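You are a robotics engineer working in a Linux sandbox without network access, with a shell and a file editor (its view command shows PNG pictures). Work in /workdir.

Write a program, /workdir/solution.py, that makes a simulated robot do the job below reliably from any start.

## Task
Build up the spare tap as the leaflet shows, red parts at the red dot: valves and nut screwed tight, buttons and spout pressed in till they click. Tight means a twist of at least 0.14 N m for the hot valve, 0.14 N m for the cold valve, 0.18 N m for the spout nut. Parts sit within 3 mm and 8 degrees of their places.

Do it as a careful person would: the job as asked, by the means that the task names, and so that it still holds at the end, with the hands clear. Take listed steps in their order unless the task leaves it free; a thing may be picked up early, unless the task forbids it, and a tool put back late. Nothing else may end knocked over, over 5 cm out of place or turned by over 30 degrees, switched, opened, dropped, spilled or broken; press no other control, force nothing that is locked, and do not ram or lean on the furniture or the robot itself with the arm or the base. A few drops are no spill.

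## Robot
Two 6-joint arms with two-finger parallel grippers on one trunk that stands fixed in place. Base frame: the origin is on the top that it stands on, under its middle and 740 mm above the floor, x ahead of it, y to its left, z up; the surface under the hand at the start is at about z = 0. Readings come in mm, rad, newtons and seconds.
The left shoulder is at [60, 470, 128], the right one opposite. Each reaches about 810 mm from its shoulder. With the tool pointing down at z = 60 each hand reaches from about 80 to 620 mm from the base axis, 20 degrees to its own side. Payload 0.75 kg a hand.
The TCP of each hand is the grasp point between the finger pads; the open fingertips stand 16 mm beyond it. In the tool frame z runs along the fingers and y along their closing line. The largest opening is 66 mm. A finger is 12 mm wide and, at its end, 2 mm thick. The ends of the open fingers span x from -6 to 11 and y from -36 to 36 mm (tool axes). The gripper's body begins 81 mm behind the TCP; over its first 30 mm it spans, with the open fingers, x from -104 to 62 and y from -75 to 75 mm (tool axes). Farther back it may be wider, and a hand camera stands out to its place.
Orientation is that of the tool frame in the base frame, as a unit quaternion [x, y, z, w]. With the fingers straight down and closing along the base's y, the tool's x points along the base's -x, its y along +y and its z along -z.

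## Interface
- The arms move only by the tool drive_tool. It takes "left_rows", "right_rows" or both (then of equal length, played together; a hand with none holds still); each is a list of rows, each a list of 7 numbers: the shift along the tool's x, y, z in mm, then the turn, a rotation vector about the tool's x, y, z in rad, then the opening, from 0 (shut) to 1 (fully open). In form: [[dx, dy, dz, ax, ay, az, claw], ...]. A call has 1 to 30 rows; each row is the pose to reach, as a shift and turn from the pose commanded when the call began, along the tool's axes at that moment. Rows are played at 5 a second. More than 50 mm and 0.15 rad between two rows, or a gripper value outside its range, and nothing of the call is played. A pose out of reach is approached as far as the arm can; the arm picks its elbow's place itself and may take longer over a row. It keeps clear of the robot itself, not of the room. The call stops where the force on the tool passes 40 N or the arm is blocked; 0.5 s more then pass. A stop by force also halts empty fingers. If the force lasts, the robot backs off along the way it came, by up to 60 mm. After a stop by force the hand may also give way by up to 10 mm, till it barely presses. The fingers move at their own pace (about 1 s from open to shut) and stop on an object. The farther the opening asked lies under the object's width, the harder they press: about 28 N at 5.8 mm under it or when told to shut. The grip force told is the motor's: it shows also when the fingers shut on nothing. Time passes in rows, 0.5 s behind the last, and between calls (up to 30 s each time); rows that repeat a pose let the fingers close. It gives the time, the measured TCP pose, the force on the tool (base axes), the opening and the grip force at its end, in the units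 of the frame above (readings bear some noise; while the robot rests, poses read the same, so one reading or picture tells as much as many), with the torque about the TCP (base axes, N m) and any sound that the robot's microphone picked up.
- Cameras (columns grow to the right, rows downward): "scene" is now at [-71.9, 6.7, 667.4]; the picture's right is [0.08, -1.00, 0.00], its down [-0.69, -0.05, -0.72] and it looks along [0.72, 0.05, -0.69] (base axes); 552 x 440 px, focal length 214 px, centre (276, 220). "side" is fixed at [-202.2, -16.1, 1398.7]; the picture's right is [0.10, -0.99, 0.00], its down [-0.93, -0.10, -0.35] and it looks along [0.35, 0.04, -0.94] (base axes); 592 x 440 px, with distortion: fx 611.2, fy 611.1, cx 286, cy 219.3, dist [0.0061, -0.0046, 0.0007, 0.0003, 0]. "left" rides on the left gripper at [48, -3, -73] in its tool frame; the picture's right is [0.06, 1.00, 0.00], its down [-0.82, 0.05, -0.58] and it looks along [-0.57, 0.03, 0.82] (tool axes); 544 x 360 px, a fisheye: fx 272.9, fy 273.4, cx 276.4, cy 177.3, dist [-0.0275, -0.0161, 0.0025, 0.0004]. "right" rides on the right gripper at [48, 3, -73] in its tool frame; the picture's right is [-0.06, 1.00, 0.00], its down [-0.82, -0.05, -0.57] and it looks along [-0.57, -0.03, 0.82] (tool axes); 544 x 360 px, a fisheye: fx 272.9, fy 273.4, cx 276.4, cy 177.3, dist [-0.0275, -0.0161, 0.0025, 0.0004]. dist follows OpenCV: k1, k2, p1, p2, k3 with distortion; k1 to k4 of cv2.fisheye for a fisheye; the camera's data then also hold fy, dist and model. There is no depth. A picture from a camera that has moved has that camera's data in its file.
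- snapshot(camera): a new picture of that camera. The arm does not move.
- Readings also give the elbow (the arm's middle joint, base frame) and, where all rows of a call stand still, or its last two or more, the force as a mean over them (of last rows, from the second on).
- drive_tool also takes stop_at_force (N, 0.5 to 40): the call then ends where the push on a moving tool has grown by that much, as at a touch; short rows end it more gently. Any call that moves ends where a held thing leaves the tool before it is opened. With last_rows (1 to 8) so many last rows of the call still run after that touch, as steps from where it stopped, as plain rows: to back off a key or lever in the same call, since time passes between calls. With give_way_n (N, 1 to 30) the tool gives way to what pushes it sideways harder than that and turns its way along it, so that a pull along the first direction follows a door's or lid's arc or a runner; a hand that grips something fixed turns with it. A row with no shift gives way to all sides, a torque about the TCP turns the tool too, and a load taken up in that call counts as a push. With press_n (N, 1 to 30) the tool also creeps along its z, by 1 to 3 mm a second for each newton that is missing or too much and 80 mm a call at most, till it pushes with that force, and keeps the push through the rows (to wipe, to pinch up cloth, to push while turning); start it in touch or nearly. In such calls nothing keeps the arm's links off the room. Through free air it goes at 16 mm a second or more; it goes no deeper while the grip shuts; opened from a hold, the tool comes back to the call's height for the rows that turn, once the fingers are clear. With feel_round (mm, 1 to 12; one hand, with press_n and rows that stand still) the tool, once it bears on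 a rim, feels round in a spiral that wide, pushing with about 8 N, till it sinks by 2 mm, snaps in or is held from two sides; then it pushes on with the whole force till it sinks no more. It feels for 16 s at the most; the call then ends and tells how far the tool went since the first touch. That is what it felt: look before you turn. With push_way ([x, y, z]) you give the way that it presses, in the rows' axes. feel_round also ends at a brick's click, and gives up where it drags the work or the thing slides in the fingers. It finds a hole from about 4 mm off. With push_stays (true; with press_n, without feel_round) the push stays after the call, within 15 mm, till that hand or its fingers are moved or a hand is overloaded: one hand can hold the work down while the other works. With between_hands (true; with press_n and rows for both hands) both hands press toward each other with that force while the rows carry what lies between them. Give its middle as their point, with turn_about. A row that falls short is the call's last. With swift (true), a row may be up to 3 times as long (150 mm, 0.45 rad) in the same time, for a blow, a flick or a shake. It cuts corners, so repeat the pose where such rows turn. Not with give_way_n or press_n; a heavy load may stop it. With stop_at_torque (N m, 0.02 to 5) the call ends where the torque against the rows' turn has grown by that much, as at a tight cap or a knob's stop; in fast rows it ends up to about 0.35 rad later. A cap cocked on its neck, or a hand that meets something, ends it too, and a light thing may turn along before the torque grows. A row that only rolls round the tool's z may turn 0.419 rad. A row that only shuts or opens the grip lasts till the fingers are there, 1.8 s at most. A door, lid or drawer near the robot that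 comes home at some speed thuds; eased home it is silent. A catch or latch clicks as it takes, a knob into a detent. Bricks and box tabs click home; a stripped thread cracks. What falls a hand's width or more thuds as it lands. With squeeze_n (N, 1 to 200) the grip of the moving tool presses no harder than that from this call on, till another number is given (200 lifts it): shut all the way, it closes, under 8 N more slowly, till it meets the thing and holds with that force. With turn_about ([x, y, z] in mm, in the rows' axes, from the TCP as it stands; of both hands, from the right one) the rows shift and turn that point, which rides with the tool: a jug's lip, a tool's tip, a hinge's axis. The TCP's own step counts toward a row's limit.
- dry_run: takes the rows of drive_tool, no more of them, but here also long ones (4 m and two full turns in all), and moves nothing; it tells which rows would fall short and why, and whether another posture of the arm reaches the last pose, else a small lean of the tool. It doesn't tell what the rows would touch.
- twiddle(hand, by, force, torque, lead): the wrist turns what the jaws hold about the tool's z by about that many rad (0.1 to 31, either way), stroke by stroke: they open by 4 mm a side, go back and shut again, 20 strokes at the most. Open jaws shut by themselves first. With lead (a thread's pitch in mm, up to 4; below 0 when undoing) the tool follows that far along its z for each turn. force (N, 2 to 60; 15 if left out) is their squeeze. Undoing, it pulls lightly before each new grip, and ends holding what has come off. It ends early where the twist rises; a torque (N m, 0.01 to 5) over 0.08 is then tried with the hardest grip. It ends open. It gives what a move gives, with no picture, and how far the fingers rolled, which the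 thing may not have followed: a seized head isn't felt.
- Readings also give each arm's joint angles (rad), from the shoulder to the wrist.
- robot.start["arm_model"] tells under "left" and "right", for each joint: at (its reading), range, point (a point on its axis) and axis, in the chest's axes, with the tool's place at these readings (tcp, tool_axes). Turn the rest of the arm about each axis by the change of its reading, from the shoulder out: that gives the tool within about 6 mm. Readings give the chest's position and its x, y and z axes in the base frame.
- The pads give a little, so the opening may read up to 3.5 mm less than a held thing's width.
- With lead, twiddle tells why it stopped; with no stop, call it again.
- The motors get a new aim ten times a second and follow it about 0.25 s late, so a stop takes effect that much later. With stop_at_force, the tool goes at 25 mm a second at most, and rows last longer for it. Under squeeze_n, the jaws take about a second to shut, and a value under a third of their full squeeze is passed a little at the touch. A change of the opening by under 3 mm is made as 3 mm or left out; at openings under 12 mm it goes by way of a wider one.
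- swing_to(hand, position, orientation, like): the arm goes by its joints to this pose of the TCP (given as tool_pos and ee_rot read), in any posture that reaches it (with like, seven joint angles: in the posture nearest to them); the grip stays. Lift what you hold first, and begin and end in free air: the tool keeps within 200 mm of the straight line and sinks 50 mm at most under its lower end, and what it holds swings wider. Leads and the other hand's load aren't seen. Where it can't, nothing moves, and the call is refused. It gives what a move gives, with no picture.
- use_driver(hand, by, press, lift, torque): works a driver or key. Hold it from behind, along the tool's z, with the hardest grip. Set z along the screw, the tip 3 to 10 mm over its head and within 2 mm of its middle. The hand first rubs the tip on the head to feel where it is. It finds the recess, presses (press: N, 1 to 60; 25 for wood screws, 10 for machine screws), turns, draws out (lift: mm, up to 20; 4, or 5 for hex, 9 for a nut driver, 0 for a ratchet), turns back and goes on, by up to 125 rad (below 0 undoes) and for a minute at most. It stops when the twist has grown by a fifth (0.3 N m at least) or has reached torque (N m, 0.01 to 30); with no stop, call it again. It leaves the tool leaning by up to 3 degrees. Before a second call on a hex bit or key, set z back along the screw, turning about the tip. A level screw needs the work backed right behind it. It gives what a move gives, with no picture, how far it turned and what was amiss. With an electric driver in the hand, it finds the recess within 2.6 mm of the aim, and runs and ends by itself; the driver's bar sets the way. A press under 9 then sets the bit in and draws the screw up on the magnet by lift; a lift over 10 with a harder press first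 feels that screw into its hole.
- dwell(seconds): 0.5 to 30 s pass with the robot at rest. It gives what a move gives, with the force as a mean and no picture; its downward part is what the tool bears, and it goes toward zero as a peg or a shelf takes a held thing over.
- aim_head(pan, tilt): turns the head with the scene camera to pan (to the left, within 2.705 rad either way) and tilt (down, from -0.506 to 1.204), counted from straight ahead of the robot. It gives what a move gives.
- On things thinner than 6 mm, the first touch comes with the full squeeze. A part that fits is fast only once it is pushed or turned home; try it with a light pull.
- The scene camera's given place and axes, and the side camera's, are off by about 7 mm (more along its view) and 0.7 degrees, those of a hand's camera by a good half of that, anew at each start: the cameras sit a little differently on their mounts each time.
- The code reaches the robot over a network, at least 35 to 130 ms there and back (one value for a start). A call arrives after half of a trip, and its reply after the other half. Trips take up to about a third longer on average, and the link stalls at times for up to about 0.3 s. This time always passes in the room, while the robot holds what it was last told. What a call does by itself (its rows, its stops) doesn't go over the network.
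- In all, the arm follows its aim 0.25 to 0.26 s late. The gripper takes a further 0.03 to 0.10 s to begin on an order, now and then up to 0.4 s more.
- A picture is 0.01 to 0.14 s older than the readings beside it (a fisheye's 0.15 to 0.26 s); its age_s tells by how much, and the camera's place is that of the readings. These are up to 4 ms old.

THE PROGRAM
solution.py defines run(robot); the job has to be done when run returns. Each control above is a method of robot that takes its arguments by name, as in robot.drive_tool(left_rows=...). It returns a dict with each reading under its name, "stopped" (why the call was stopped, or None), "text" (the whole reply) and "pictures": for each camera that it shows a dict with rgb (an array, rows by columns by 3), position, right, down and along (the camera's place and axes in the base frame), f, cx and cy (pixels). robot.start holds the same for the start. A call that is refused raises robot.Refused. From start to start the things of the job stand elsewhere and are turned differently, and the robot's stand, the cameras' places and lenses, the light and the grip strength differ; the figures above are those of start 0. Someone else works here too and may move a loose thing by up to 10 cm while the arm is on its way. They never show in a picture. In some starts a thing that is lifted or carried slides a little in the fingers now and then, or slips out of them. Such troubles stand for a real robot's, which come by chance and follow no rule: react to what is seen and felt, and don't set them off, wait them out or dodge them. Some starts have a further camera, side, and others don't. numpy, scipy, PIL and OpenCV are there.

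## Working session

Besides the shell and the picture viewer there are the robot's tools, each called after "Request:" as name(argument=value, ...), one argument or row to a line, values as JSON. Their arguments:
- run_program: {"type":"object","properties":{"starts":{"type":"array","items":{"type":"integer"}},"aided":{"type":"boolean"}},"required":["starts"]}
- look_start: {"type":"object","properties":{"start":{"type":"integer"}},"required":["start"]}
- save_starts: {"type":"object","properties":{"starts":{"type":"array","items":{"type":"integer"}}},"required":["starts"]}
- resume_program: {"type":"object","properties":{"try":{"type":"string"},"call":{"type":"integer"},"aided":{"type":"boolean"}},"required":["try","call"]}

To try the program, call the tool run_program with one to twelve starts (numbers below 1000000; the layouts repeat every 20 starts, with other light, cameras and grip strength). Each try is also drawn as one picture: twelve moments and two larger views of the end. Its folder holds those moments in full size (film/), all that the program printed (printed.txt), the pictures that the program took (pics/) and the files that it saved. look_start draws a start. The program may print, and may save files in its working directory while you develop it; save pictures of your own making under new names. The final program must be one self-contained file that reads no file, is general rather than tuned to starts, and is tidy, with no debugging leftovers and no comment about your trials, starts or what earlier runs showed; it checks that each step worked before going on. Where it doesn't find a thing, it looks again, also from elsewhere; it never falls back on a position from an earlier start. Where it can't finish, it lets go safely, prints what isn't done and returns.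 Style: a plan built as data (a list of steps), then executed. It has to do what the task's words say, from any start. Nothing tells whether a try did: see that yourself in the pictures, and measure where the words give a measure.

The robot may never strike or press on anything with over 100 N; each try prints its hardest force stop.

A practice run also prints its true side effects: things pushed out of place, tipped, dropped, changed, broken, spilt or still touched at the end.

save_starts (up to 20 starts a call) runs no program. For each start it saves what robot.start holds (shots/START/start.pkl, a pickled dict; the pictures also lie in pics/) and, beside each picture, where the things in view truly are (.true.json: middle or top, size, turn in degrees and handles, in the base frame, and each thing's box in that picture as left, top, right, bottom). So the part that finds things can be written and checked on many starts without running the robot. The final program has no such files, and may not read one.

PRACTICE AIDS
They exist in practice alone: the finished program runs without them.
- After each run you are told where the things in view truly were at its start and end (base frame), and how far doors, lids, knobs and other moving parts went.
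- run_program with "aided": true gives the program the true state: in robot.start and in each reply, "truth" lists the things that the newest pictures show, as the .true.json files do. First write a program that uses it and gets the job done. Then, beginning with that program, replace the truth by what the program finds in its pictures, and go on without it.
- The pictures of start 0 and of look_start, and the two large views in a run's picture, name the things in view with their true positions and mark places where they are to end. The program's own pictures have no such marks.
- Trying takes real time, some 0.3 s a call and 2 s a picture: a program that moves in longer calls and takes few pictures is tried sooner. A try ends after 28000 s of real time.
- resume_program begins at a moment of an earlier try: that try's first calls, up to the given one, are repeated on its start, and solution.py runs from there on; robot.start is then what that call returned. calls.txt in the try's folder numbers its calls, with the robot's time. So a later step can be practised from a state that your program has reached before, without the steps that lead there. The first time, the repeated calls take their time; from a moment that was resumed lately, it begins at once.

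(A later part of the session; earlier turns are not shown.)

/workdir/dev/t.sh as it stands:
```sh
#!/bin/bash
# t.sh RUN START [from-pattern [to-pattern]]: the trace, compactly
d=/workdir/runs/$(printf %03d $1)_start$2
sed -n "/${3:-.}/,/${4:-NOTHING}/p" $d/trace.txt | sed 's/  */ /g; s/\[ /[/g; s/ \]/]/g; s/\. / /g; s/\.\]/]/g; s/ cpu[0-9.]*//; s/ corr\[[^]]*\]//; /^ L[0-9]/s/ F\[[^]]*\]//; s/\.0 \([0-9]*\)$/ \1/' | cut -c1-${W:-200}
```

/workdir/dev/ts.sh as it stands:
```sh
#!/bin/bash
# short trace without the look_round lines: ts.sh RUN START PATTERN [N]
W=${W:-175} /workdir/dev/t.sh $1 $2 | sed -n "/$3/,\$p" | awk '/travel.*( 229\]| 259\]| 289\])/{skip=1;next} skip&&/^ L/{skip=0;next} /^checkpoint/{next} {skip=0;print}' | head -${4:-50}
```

```bash
cd /workdir && ls -d runs/069* && for s in 108 123 64; do ls runs/069_start$s 2>/dev/null | wc -l; tail -2 runs/069_start$s/trace.txt 2>/dev/null | cut -c1-150; done; W=165 dev/ts.sh 69 67 dropped 24 | grep -v "travel\|m0.00/0"; W=165 dev/ts.sh 69 134 dropped 400 | grep "inspect\|PRINT s" | head -24
```

```text
runs/069_start108
runs/069_start123
runs/069_start130
runs/069_start134
runs/069_start64
runs/069_start65
runs/069_start66
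runs/069_start67
182
   [608 drive_tool] heard: snap
    bear 13 F[ 0.7  0.4 12.3] T[ 0.  -0.3 -0.4] at[  9.1  74.6 123.7] w0.0
205
    travel l c640 to[-25. 260. 229.] yaw-0 miss[-0.7  1.  -0.3] elbow1.72
  L183 l c641 m0.19 corr[-0.3 -0.3  0.3] F[ 1.3 -0.7  0.6] cpu0.3 | spout m0.00/0 at[ 111.4 -249.4   65.8] tilt[-1.   3.2] yaw-89 true[ 108. -160.   9
226
    travel l c686 to[-25. 260. 229.] yaw-0 miss[0.  0.7 1.4] elbow1.63
  L203 l c687 m0.21 corr[-0.1 -0.3 -0. ] F[ 1.3 -2.   1. ] cpu0.3 | spout m0.00/0 at[ 108.5 -198.    41.3] tilt[28.2 48. ] yaw-38 true[126. -78.  16.]
PRINT spout pressed in: dropped on purpose at 0.37
 jaws 0.0 -> 0.0 grip 21.3
 inspect True spout at[100.7 -169.3 6.7] tilt53 m0.25/450 true(array([72., -65., 27]), -171.0, 54)
 choose_hand 243 right lean50 spare20 own211
 L186 r c726 m0.24 | spout m0.25/116 at[99.6 -169.3 7] tilt[-25.7 37.9] yaw-109 true[72 -65 27] -171 54
 L187 r c728 m0.27 | spout m0.25/164 at[99.7 -169.3 7.3] tilt[-25.8 38] yaw-110 true[72 -65 27] -171 54
 trim None c729 miss[0 0.6 -0.3]
 jaws 0 -> 16.0 grip 27.6
 L188 r c732 m0.24 | spout m0.18/163 at[98.7 -170.7 7.5] tilt[-25.4 38.4] yaw-110 true[72 -66 27] -172 54
 L189 r c734 m0.20 | spout m0.06/184 at[102.3 -175.6 51] tilt[-24.4 39.2] yaw-112 hand[-74.2 -0.7 69.7] true[104 -96 76] -117 113
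PRINT spout pressed in: the spout doesn't show in the fingers
 jaws 0.0 -> 16.0 grip 27.2
 L190 r c740 m0.27 | spout m0.03/185 at[-53.9 -272.7 150.7] tilt[-34.5 -27.6] yaw-19 hand[-74.2 -0.7 69.7] true[-127 -272 188] -11 124
PRINT spout pressed in: the spout doesn't show in the fingers
PRINT spout pressed in: dropped on purpose at 0.42
 inspect False spout at[121.7 -138.5 -15.7] tilt54 m0.19/163 true(array([83., -45., 24]), 174.0, 62)
 inspect False spout at[99.7 -241.7 186.4] tilt162 m0.08/564 true(array([83., -45., 24]), 174.0, 62)
 inspect False spout at[134 66.3 25] tilt97 m0.11/790 true(array([83., -45., 24]), 174.0, 62)
 inspect False spout at[18.3 -2.5 232.9] tilt173 m0.09/407 true(array([83., -45., 24]), 174.0, 62)
 inspect False spout at[-102.5 52.8 187.7] tilt179 m0.05/644 true(array([83., -45., 24]), 174.0, 62)
 inspect False spout at[-103 -87.2 6.5] tilt10 m0.04/576 true(array([83., -45., 24]), 174.0, 62)
PRINT spout pressed in: no sight of the spout
 inspect False spout at[67 -167.7 38.2] tilt72 m0.00/0 true(array([83., -45., 24]), 174.0, 62)
 inspect False spout at[68.7 -313.5 172] tilt152 m0.04/512 true(array([83., -45., 24]), 174.0, 62)
 inspect False spout at[57.6 93 126.5] tilt119 m0.07/444 true(array([83., -45., 24]), 174.0, 62)
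 inspect False spout at[-97.6 42.8 -4.4] tilt5 m0.05/586 true(array([83., -45., 24]), 174.0, 62)
 inspect False spout at[162 156.4 8.6] tilt21 m0.06/525 true(array([83., -45., 24]), 174.0, 62)
PRINT spout pressed in: no sight of the spout
 inspect False spout at[134.6 -147.1 -5.3] tilt86 m0.00/0 true(array([83., -45., 24]), 174.0, 62)
 inspect False spout at[129.7 -232.4 -5.7] tilt11 m0.05/483 true(array([83., -45., 24]), 174.0, 62)
 inspect False spout at[-16.5 38 29.7] tilt17 m0.09/418 true(array([83., -45., 24]), 174.0, 62)
 inspect False spout at[-13.1 87.1 -9.4] tilt13 m0.06/525 true(array([83., -45., 24]), 174.0, 62)
 inspect False spout at[144.8 137 2.8] tilt9 m0.06/565 true(array([83., -45., 24]), 174.0, 62)
PRINT spout pressed in: no sight of the spout
 inspect False spout at[90.1 -183.3 150.5] tilt152 m0.07/741 true(array([83., -45., 24]), 174.0, 62)
 inspect True spout at[175.8 13.9 -37.6] tilt52 m0.13/232 true(array([83., -45., 24]), 174.0, 62)
PRINT spout pressed in: the left arm stopped: stopped in row 10 (left hand): the held thing left the tool; the commanded pose is now the measured one
 inspect False spout at[121 -159.9 61.8] tilt96 m0.00/0 true(array([100., -56., 32]), -122.0, 96)
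```

```bash
cd /workdir; ls src dev | head -100; wc -l src/*; cat dev/b.sh; cat src/a_geometry.py src/b_picture.py
```

```text
dev:
L.pkl
P1.pkl
acc.py
acc2.py
b.sh
b1.py
base0.py
bd.py
build.sh
cl.py
devfoot.py
ed.py
eyes0.pkl
eyes1.pkl
f0.py
f1.py
f2.py
fc.py
fing0.py
fing1.py
fing2.py
fing3.py
fr0.py
fr1.py
geo.py
hand0.py
hand1.py
jl.py
jl2.py
jl3.py
jl4.py
jl5.py
jl6.py
jl7.py
kin0.py
kin1.py
kit0.py
kit1.py
lib.py
m1.py
m2.py
m3.py
m4.py
m5.py
m6.py
m7.py
mock.py
mont.py
n1.py
n2.py
n3.py
off.py
old
old2
old3
old4
old5
old6
ov0.py
p.sh
plan0.py
plan1.py
plan2.py
plan3.py
plot.py
q0.py
q1.py
q2.py
rp.py
s0.py
sl.py
slides.py
sp0.py
stiff.py
stiff2.py
t.py
t.sh
trl.py
ts.sh
vl.py
vm.py
vp.py
x1.py
x10.py
x11.py
x12.py
x13.py
x14.py
x15.py
x16.py
x17.py
x18.py
x19.py
x2.py
x20.py
x21.py
x22.py
x23.py
x24.py
   281 src/a_geometry.py
   206 src/b_picture.py
   106 src/c_kit.py
   331 src/d_arm.py
   160 src/e_bench.py
    83 src/f_room.py
   208 src/g_finding.py
   701 src/h_skills.py
    63 src/y_plan.py
  2139 total
#!/bin/bash
# usage: dev/b.sh dev/yN.py ["(run, checkpoint[, last])"]
cd /workdir
cat src/[a-y]_*.py dev/devfoot.py $1 > solution.py
echo "import glob; RESUME = ${2:-None}" >> solution.py
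python3 -m py_compile solution.py
from collections import namedtuple
from itertools import product

import cv2
import numpy as np
from scipy.linalg import block_diag
from scipy.ndimage import gaussian_filter, gaussian_filter1d, map_coordinates
from scipy.spatial import ConvexHull, cKDTree
from scipy.spatial.transform import Rotation

# ---------------------------------------------------------------------------
# Poses: 4 x 4 matrices, in mm
# ---------------------------------------------------------------------------

X, Y, Z = np.eye(3)


def rot(vector):
    return cv2.Rodrigues(np.array(vector, float))[0]


def rotvec(matrix):
    return Rotation.from_matrix(matrix[:3, :3]).as_rotvec()


def pose(place=(0, 0, 0), axes=None):
    result = np.eye(4)
    result[:3, 3] = place
    if axes is not None:
        result[:3, :3] = axes[:3, :3]
    return result


def inverse(p):
    return pose(-p[:3, :3].T @ p[:3, 3], p[:3, :3].T)


def apply(p, points):
    return np.asarray(points, float) @ p[:3, :3].T + p[:3, 3]


def unit(v):
    return v / (np.linalg.norm(v, axis=-1, keepdims=True) + 1e-12)


def nudge(step, about):
    """The motion that turns by step[3:] about a point and then shifts by step[:3]."""
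    turn = rot(step[3:])
    return pose(about + step[:3] - turn @ about, turn)


def step_to(start, end):
    """The shift and the turn that lead from one pose to another."""
    return np.r_[end[:3, 3] - start[:3, 3], rotvec(end[:3, :3] @ start[:3, :3].T)]


def stepped(start, step):
    return nudge(step, start[:3, 3]) @ start


def turning(frame):
    """The matrix that takes a step from a frame's axes to those around it."""
    return block_diag(frame[:3, :3], frame[:3, :3])


def spread(shift, turn, about=(0, 0, 0)):
    """A covariance of small motions, from their usual shift (mm) and turn (degrees) about a point."""
    return about_point(np.diag(np.r_[np.broadcast_to(shift, 3), np.radians(np.broadcast_to(turn, 3))] ** 2), about)


def about_point(covariance, point):
    carry = np.eye(6)
    carry[:3, 3:] = np.cross(np.eye(3), point)
    return carry @ covariance @ carry.T


def raised(p, height):
    return pose(height * Z) @ p


def turn_onto(a, b):
    """The least rotation that takes the direction a to the direction b."""
    axis = np.cross(a, b)
    return rot(unit(axis) * np.arctan2(np.linalg.norm(axis), a @ b))


def along(place, direction):
    """A pose at a place with its z axis in a direction."""
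    return pose(place, turn_onto(Z, unit(np.array(direction, float))))


def angle_between(a, b):
    return float(np.arctan2(np.linalg.norm(np.cross(a, b)), a @ b))


def tilt_of(place):
    return angle_between(place[:3, 2], Z)


def wrap(angle, period=2 * np.pi):
    return (angle + period / 2) % period - period / 2


def heading(direction):
    return float(np.arctan2(direction[1], direction[0]))


# ---------------------------------------------------------------------------
# Solids: each tells the edges that it shows to an eye, and what it hides
# ---------------------------------------------------------------------------

def line_samples(a, b, outward, eye, spacing):
    """Rows of (point, tangent, outward) along a straight edge, about evenly spread for the eye."""
    count = int(np.clip(angle_between(a - eye, b - eye) / spacing, 1, 60))
    share = ((np.arange(count) + 0.5) / count)[:, None]
    near, far = np.linalg.norm(a - eye), np.linalg.norm(b - eye)
    share = share * near / (share * near + (1 - share) * far)
    return np.hstack([a + share * (b - a), np.tile(np.r_[unit(b - a), outward], (count, 1))])


class Turned:
    """A solid of revolution about its z axis.

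    The profile is a list of (radius, height), running up the outside and down the inside;
    a third number marks a corner that shows as a rim, to an eye up to that angle above it.
    """

    def __init__(self, profile, frame=None, outline=True):
        self.frame = np.eye(4) if frame is None else frame
        self.outline = outline
        self.corners = np.array([corner[:2] for corner in profile], float)
        self.rims = {i: corner[2] for i, corner in enumerate(profile) if len(corner) > 2}
        run = np.roll(self.corners, -1, 0) - self.corners
        self.normals = unit(np.c_[run[:, 1], -run[:, 0]])
        low, high = self.corners[:, 1].min(), self.corners[:, 1].max()
        self.middle = np.array([0, 0, (low + high) / 2])
        self.size = np.hypot(self.corners[:, 0].max(), (high - low) / 2)

    def edges(self, eye, spacing):
        found, reach = [], np.hypot(eye[0], eye[1])
        for i, steepest in self.rims.items():
            r, z = self.corners[i]
            if np.arctan2(eye[2] - z, reach) > steepest:
                continue
            count = int(np.clip(2 * np.pi * r / np.linalg.norm(eye - z * Z) / spacing, 8, 96))
            a = np.arange(count) * 2 * np.pi / count
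            radial = np.c_[np.cos(a), np.sin(a), np.zeros(count)]
            out = unit(self.normals[i] + self.normals[i - 1])
            found.append(np.hstack([r * radial + z * Z, np.cross(Z, radial), out[0] * radial + out[1] * Z]))
        if self.outline:
            for (r0, z0), (r1, z1), (nr, nz) in zip(self.corners, self.corners[1:], self.normals):
                if nr > 0.5 and abs(z1 - z0) > 1.9 and reach > 1e-6:
                    cosine = (nr * r0 + nz * (z0 - eye[2])) / (nr * reach)
                    for side in (-1, 1) if abs(cosine) < 0.95 else ():
                        a = heading(eye) + side * np.arccos(cosine)
                        radial = np.array([np.cos(a), np.sin(a), 0])
                        found.append(line_samples(r0 * radial + z0 * Z, r1 * radial + z1 * Z,
                                                  nr * radial + nz * Z, eye, spacing))
        return found

    def skin(self):
        rings = [np.linspace(a, b, int(np.linalg.norm(b - a) / 7) + 1, endpoint=False)
                 for a, b in zip(self.corners, np.roll(self.corners, -1, 0)) if max(a[0], b[0]) > 0]
        return np.array([(r * np.cos(a), r * np.sin(a), z) for r, z in np.concatenate(rings)
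                         for a in np.linspace(0, 2 * np.pi, int(r) + 3, endpoint=False)])

    def hides(self, eye, points):
        run = eye - points
        r0, z0 = self.corners.T
        r1, z1 = np.roll(self.corners, -1, 0).T
        z1 = np.where(abs(z1 - z0) < 1e-3, z0 + 1e-3, z1)
        slope = (r1 - r0) / (z1 - z0)
        start, growth = r0 + slope * (points[:, 2:] - z0), slope * run[:, 2:]
        a = (run[:, :2] ** 2).sum(1)[:, None] - growth ** 2
        b = (points[:, :2] * run[:, :2]).sum(1)[:, None] - start * growth
        c = (points[:, :2] ** 2).sum(1)[:, None] - start ** 2
        square = b * b - a * c
        root = np.sqrt(np.maximum(square, 0))
        hidden = np.zeros(len(points), bool)
        for sign in (-1, 1):
            t = (sign * root - b) / np.where(abs(a) < 1e-9, 1e-9, a)
            share = (points[:, 2:] + t * run[:, 2:] - z0) / (z1 - z0)
            hidden |= ((square > 0) & (t > 0) & (t < 1) & (share >= 0) & (share <= 1)).any(1)
        return hidden


class Ball:
    def __init__(self, middle, radius):
        self.frame, self.middle, self.size = pose(middle), np.zeros(3), radius

    def edges(self, eye, spacing):
        distance = np.linalg.norm(eye)
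        a = np.arange(16) * np.pi / 8
        sine = min(self.size / distance, 1)
        axes = turn_onto(Z, eye / distance)
        radial = np.c_[np.cos(a), np.sin(a), np.zeros(16)]
        outward = radial * np.sqrt(1 - sine ** 2) + sine * Z
        return [np.hstack([v @ axes.T for v in (self.size * outward, np.cross(Z, radial), outward)])]

    def skin(self):
        return self.size * np.array([X, Y, Z, -X, -Y, -Z])

    def hides(self, eye, points):
        way = unit(eye - points)
        depth = (points * way).sum(1)
        return (depth < 0) & ((points ** 2).sum(1) - depth ** 2 < self.size ** 2)


class Block:
    """A convex solid, given by its corners, and the pairs of points between which it shows edges."""

    def __init__(self, corners, lines=(), frame=None):
        self.frame = np.eye(4) if frame is None else frame
        self.corners = np.array(corners, float)
        self.planes = np.unique(ConvexHull(self.corners).equations.round(6), axis=0)
        self.middle = self.corners.mean(0)
        self.size = np.linalg.norm(self.corners - self.middle, axis=1).max()
        self.lines = []
        for a, b in np.array(lines, float).reshape(-1, 2, 3):
            touching = abs(self.planes @ np.r_[(a + b) / 2, 1]) < 1e-3
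            self.lines.append((a, b, unit(self.planes[touching, :3].sum(0))))

    def edges(self, eye, spacing):
        return [line_samples(a, b, outward, eye, 2 * spacing) for a, b, outward in self.lines]

    def skin(self):
        return np.concatenate([np.linspace(a, b, int(np.linalg.norm(b - a) / 7) + 2) - inset * outward * [1, 1, 0]
                               for a, b, outward in self.lines for inset in ((0, 8) if outward[2] > 0.5 else (0,))])

    def gaps(self, points):
        """About how far each point lies outside."""
        return (self.planes[:, :3] @ points.T + self.planes[:, 3:]).max(0)

    def hides(self, eye, points):
        outside = points @ self.planes[:, :3].T + self.planes[:, 3]
        rate = (eye - points) @ self.planes[:, :3].T
        t = -outside / np.where(abs(rate) < 1e-9, 1e-9, rate)
        enter = np.where(rate < 0, t, 0).max(1)
        leave = np.where(rate >= 0, t, 1).min(1)
        return np.maximum(enter, 0) < np.minimum(leave, 1)


def prism(outline, low, high, uprights=True):
    top = [(x, y, high) for x, y in outline]
    foot = [(x, y, low) for x, y in outline]
    return Block(top + foot, list(zip(top, top[1:] + top[:1])) + (list(zip(top, foot)) if uprights else []))


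def box(x0, x1, y0, y1, low, high, uprights=True):
    return prism([(x0, y0), (x1, y0), (x1, y1), (x0, y1)], low, high, uprights)


def rod(a, b, radius, outline=True):
    a, b = np.array(a, float), np.array(b, float)
    length = np.linalg.norm(b - a)
    return Turned([(0, 0), (radius, 0), (radius, length), (0, length)], along(a, b - a), outline)


def edges_of(solids, place, eye, spacing):
    """Rows of (point, tangent, outward) on the edges of solids that stand at a place."""
    found = [np.zeros((0, 3, 3))]
    for solid in solids:
        frame = place @ solid.frame
        for rows in solid.edges(apply(inverse(frame), eye), spacing):
            rows = rows.reshape(-1, 3, 3) @ frame[:3, :3].T
            rows[:, 0] += frame[:3, 3]
            found.append(rows)
    return np.concatenate(found)


def hidden_by(solids, place, eye, points):
    hidden = np.zeros(len(points), bool)
    sight = unit(points - eye)
    for solid in solids:
        frame = place @ solid.frame
        middle = apply(frame, solid.middle) - eye
        near = ~hidden & (middle @ middle - (sight @ middle) ** 2 < solid.size ** 2)
        if near.any():
            back = inverse(frame)
            hidden[near] = solid.hides(apply(back, eye), apply(back, points[near]))
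    return hidden


# ---------------------------------------------------------------------------
# Pictures, and the fitting of edges to them
# ---------------------------------------------------------------------------

COLOUR_AXES = np.array([[1 / 3, 1 / 3, 1 / 3], [1.0, -1.0, 0.0], [0.35, 0.35, -0.7]], np.float32)
PINHOLE = [1 / 3, 2 / 15, 17 / 315, 62 / 2835]  # the fisheye terms of a lens that bends nothing
STEP = 0.5  # px between the samples across an edge
SCATTER = np.random.default_rng(0).standard_normal((120000, 6))
Find = namedtuple("Find", "place match samples doubt")


class Picture:
    """A camera's picture. eye is the camera's pose, at first as the robot tells it; fingers is what rides along in
    front of it, as pairs of solids and their place in its frame; change is how new each pixel is, from 0 to 1."""

    def __init__(self, shot):
        self.rgb = np.ascontiguousarray(shot["rgb"], np.uint8)
        self.focal = np.array([shot["f"], shot.get("fy", shot["f"])])
        self.centre = np.array([shot["cx"], shot["cy"]])
        self.bending = [*shot.get("dist", PINHOLE)[::-1], 1]
        axes = np.array([shot["right"], shot["down"], shot["along"]], float).T
        self.eye = pose(shot["position"], Rotation.from_matrix(axes).as_matrix())
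        self.smooth = cv2.GaussianBlur(self.rgb.astype(np.float32), (0, 0), 0.6)
        self.tone = self.toned(self.smooth)
        self.fingers, self.change, self.maps = [], np.ones(self.rgb.shape[:2], np.float32), {}

    def toned(self, image):
        """Brightness and two hues, on a scale that a shadow only shifts."""
        return np.log(np.float32(image) + 0.2 * np.median(self.smooth) + 5) @ COLOUR_AXES.T

    def pixels(self, points):
        seen = (points - self.eye[:3, 3]) @ self.eye[:3, :3]
        off = np.hypot(seen[..., :1], seen[..., 1:2]) + 1e-9
        angle = np.arctan2(off, seen[..., 2:])
        bent = angle * np.polyval(self.bending, np.minimum(angle, 1.3) ** 2)
        return seen[..., :2] * (bent / off) * self.focal + self.centre

    def rays(self, pixels):
        flat = (np.asarray(pixels, float) - self.centre) / self.focal
        angle = off = np.linalg.norm(flat, axis=-1, keepdims=True) + 1e-9
        for _ in range(8):
            angle = off / np.polyval(self.bending, np.minimum(angle, 1.3) ** 2)
        return np.concatenate([flat * np.sin(angle) / off, np.cos(angle)], -1) @ self.eye[:3, :3].T

    def inside(self, pixels, margin=3):
        u, v = pixels[..., 0], pixels[..., 1]
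        height, width = self.rgb.shape[:2]
        return ((u >= margin) & (u < width - 1 - margin) & (v >= margin) & (v < height - 1 - margin)
                & (np.hypot(u - self.centre[0], v - self.centre[1]) < 0.93 * self.focal[0]))

    def edge_maps(self, blur):
        """For each of eight directions across an edge, how strong such an edge is near each pixel."""
        if blur not in self.maps:
            gx, gy = (cv2.Sobel(self.tone, cv2.CV_32F, *d, scale=1 / 8) for d in ((1, 0), (0, 1)))
            slope = [np.linalg.norm(float(np.cos(a)) * gx + float(np.sin(a)) * gy, axis=-1)
                     for a in np.arange(8) * np.pi / 8]
            maps, weight = [], 0.3 + 0.7 * cv2.dilate(self.change, np.ones((5, 5)))
            for k in range(8):
                own = np.maximum(slope[k] - 1.3 * slope[k - 4] - 0.006, 0)
                near = cv2.GaussianBlur(weight * own / (own + 0.04), (0, 0), blur)
                maps.append(near - cv2.GaussianBlur(near, (0, 0), 4 * blur))
            self.maps[blur] = np.array(maps) * (1 + blur)
        return self.maps[blur]

    def sample(self, pixels, image=None):
        pixels = np.asarray(pixels, np.float32)
        return cv2.remap(self.tone if image is None else image, pixels[..., 0], pixels[..., 1],
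                         cv2.INTER_LINEAR, borderMode=cv2.BORDER_REPLICATE)

    def nearest(self, pixels):
        """The rows and the columns that are nearest to these pixels."""
        u, v = np.moveaxis(np.clip(np.round(pixels).astype(int), 0, np.array(self.rgb.shape[1::-1]) - 1), -1, 0)
        return v, u

    def compare(self, earlier):
        """Marks as new what neither an earlier picture from about the same place shows, nor is plain background."""
        eye, rays = self.eye[:3, 3], self.rays(np.indices(self.rgb.shape[1::-1]).T)
        old = earlier.sample(earlier.pixels(eye + rays * (20 - eye[2]) / np.minimum(rays[..., 2:], -0.1)))
        old += np.median(self.tone - old, axis=(0, 1))
        new = np.linalg.norm(self.tone - np.clip(self.tone, cv2.erode(old, None), cv2.dilate(old, None)), axis=-1)
        odd = np.linalg.norm(self.tone - self.toned(cv2.medianBlur(self.rgb, 71)), axis=-1)
        self.change = np.clip(np.minimum(new, cv2.dilate(odd, np.ones((5, 5)))) / 0.2 - 0.3, 0, 1)
        self.maps = {}


def in_sight(picture, points, scenery):
    """Which points are in the picture and not hidden by the fingers or the scenery's pairs of solids and place."""
    seen = picture.inside(picture.pixels(points))
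    for solids, place in [*[(solids, picture.eye @ place) for solids, place in picture.fingers], *scenery]:
        seen[seen] = ~hidden_by(solids, place, picture.eye[:3, 3], points[seen])
    return seen


def visible_edges(picture, solids, place, scenery, spacing=0.012):
    rows = edges_of(solids, place, picture.eye[:3, 3], spacing)
    return rows[in_sight(picture, rows[:, 0] + 0.25 * rows[:, 2], [(solids, place), *scenery])]


def showings(pictures, solids, place, scenery=(), spacing=0.012):
    """Pairs of a picture that shows the solids, and the samples of their edges in it."""
    shown = [(picture, visible_edges(picture, solids, place, scenery, spacing)) for picture in pictures]
    return [(picture, rows) for picture, rows in shown if len(rows) >= 8]


def pixel_rates(picture, points, about):
    """How far each point goes in the picture for each of the six parts of a small motion about a place."""
    ways = [np.broadcast_to(axis, points.shape) for axis in (X, Y, Z)]
    ways += [np.cross(axis, points - about) for axis in (X, Y, Z)]
    return (picture.pixels(points + 1e-4 * np.array(ways)) - picture.pixels(points)).transpose(1, 2, 0) / 1e-4


class Edges:
    """Edge samples in pictures: how strong an edge there is at each offset across them."""

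    def __init__(self, shown, reach, image=None):
        self.offsets = np.arange(-reach, reach + STEP / 2, STEP)
        self.points = np.concatenate([rows[:, 0] for _, rows in shown])
        tones, ways = [], []
        for picture, rows in shown:
            at = picture.pixels(rows[:, 0])
            lengthwise = unit(picture.pixels(rows[:, 0] + 0.05 * rows[:, 1]) - at)
            across = lengthwise[:, ::-1] * [1, -1]
            spots = at[:, None] + np.r_[-reach - STEP, self.offsets, reach + STEP][:, None] * across[:, None]
            tones.append(sum(picture.sample(spots + k * lengthwise[:, None], image) for k in (-1.2, 0, 1.2)) / 3)
            ways.append((pixel_rates(picture, rows[:, 0], Z)[..., :3] * across[..., None]).sum(1))
        tone, self.ways = np.concatenate(tones), np.concatenate(ways)
        slope = np.linalg.norm(tone[:, 2:] - tone[:, :-2], axis=-1) / (2 * STEP)
        strength = slope / (slope + 0.06)
        peak = np.maximum(strength - gaussian_filter1d(strength, 2.5 / STEP, axis=1, mode="nearest"), 0)
        self.strength = peak / (peak + 0.12)

    def rates(self, about):
        """How far each sample goes across its edge for each of the six parts of a small motion about a place."""
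        return np.hstack([self.ways, np.cross(self.points - about, self.ways)])

    def match(self, shifts):
        """How much stronger an edge each sample meets after its shift than it would by chance."""
        weight = np.exp(-0.5 * ((self.offsets - shifts[:, None]) / 0.7) ** 2)
        return (self.strength * weight).sum(1) / (0.7 / STEP * np.sqrt(2 * np.pi)) - self.strength.mean(1)

    def pull(self, shifts, width):
        """Where the edges near these shifts lie, and how much each of them counts."""
        weight = self.strength ** 2 * np.exp(-0.5 * ((self.offsets - shifts[:, None]) / width) ** 2)
        mass = weight.sum(1)
        return (weight @ self.offsets + 1e-9 * shifts) / (mass + 1e-9), mass / (mass + 0.25)


def settle(edges, rates, prior, expected, widths):
    """The small motion that lays the samples on the picture's edges, and its information matrix.

    prior is the information matrix of the expected motion; widths is the narrowing reach of the pull.
    """
    step = np.zeros(len(prior))
    for width in widths:
        for _ in range(4):
            aims, weight = edges.pull(rates @ step, width)
            weighted = rates.T * weight / (2.0 * width) ** 2
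            known = weighted @ rates + prior
            step = np.linalg.solve(known, weighted @ aims + prior @ expected)
    return step, known


def sweep(shown, about, steps, blur):
    """How well the edge samples lie on their pictures' edges after each of many motions."""
    scores, count = np.zeros(len(steps)), sum(len(rows) for _, rows in shown)
    turns = Rotation.from_rotvec(steps[:, 3:]).as_matrix().transpose(0, 2, 1)
    for picture, rows in shown:
        points, tangents, _ = rows[::1 + count // 200].transpose(1, 0, 2)
        way = picture.pixels(points + 0.05 * tangents) - picture.pixels(points)
        kind = np.round(np.arctan2(-way[:, 0], way[:, 1]) / np.pi * 8).astype(int) % 8
        for some in np.array_split(np.arange(len(steps)), 1 + len(steps) * len(points) // 100000):
            pixels = picture.pixels((points - about) @ turns[some] + about + steps[some, None, :3])
            met = picture.edge_maps(blur)[(kind, *picture.nearest(pixels))] * picture.inside(pixels)
            scores[some] += met.mean(1) * len(rows) / count
    return scores


def search(shown, about, doubt):
    """The motion, out of those with the covariance doubt, that lays the samples best on the edges."""
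    root = np.linalg.cholesky(doubt)
    rates = np.concatenate([pixel_rates(picture, rows[:, 0], about) for picture, rows in shown])
    blurred = np.sqrt(((rates @ root) ** 2).sum((1, 2)).mean())
    best, reach = np.zeros((1, 6)), 1.3
    while blurred * reach > 1.5:
        blur = 3 if blurred * reach > 12 else 2 if blurred * reach > 5 else 1
        count = int(np.clip(25 * (blurred * reach) ** 2, 800, len(SCATTER)))
        tried = np.resize(best, (count, 6)) + reach * SCATTER[:count]
        scores = sweep(shown, about, tried @ root.T, blur) * np.exp(-0.008 * (tried ** 2).sum(1))
        best, reach = tried[np.argsort(-scores)[:count // 150]], 0.35 * reach
    return root @ best[0]


def locate(pictures, solids, place, doubt, scenery=()):
    """The place near a given one where the pictures show the solids, and how well and with how many samples."""
    start, shown = place, showings(pictures, solids, place, scenery)
    if shown:
        place = stepped(place, search(shown, place[:3, 3], doubt))
        shown = showings(pictures, solids, place, scenery)
    if not shown:
        return Find(start, 0.0, 0, doubt)
    edges = Edges(shown, 7)
    rates = edges.rates(place[:3, 3])
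    step, known = settle(edges, rates, np.linalg.inv(doubt), step_to(place, start), (2, 1.3, 0.9))
    return Find(stepped(place, step), edges.match(rates @ step).mean(), len(rates), np.linalg.inv(known))
```

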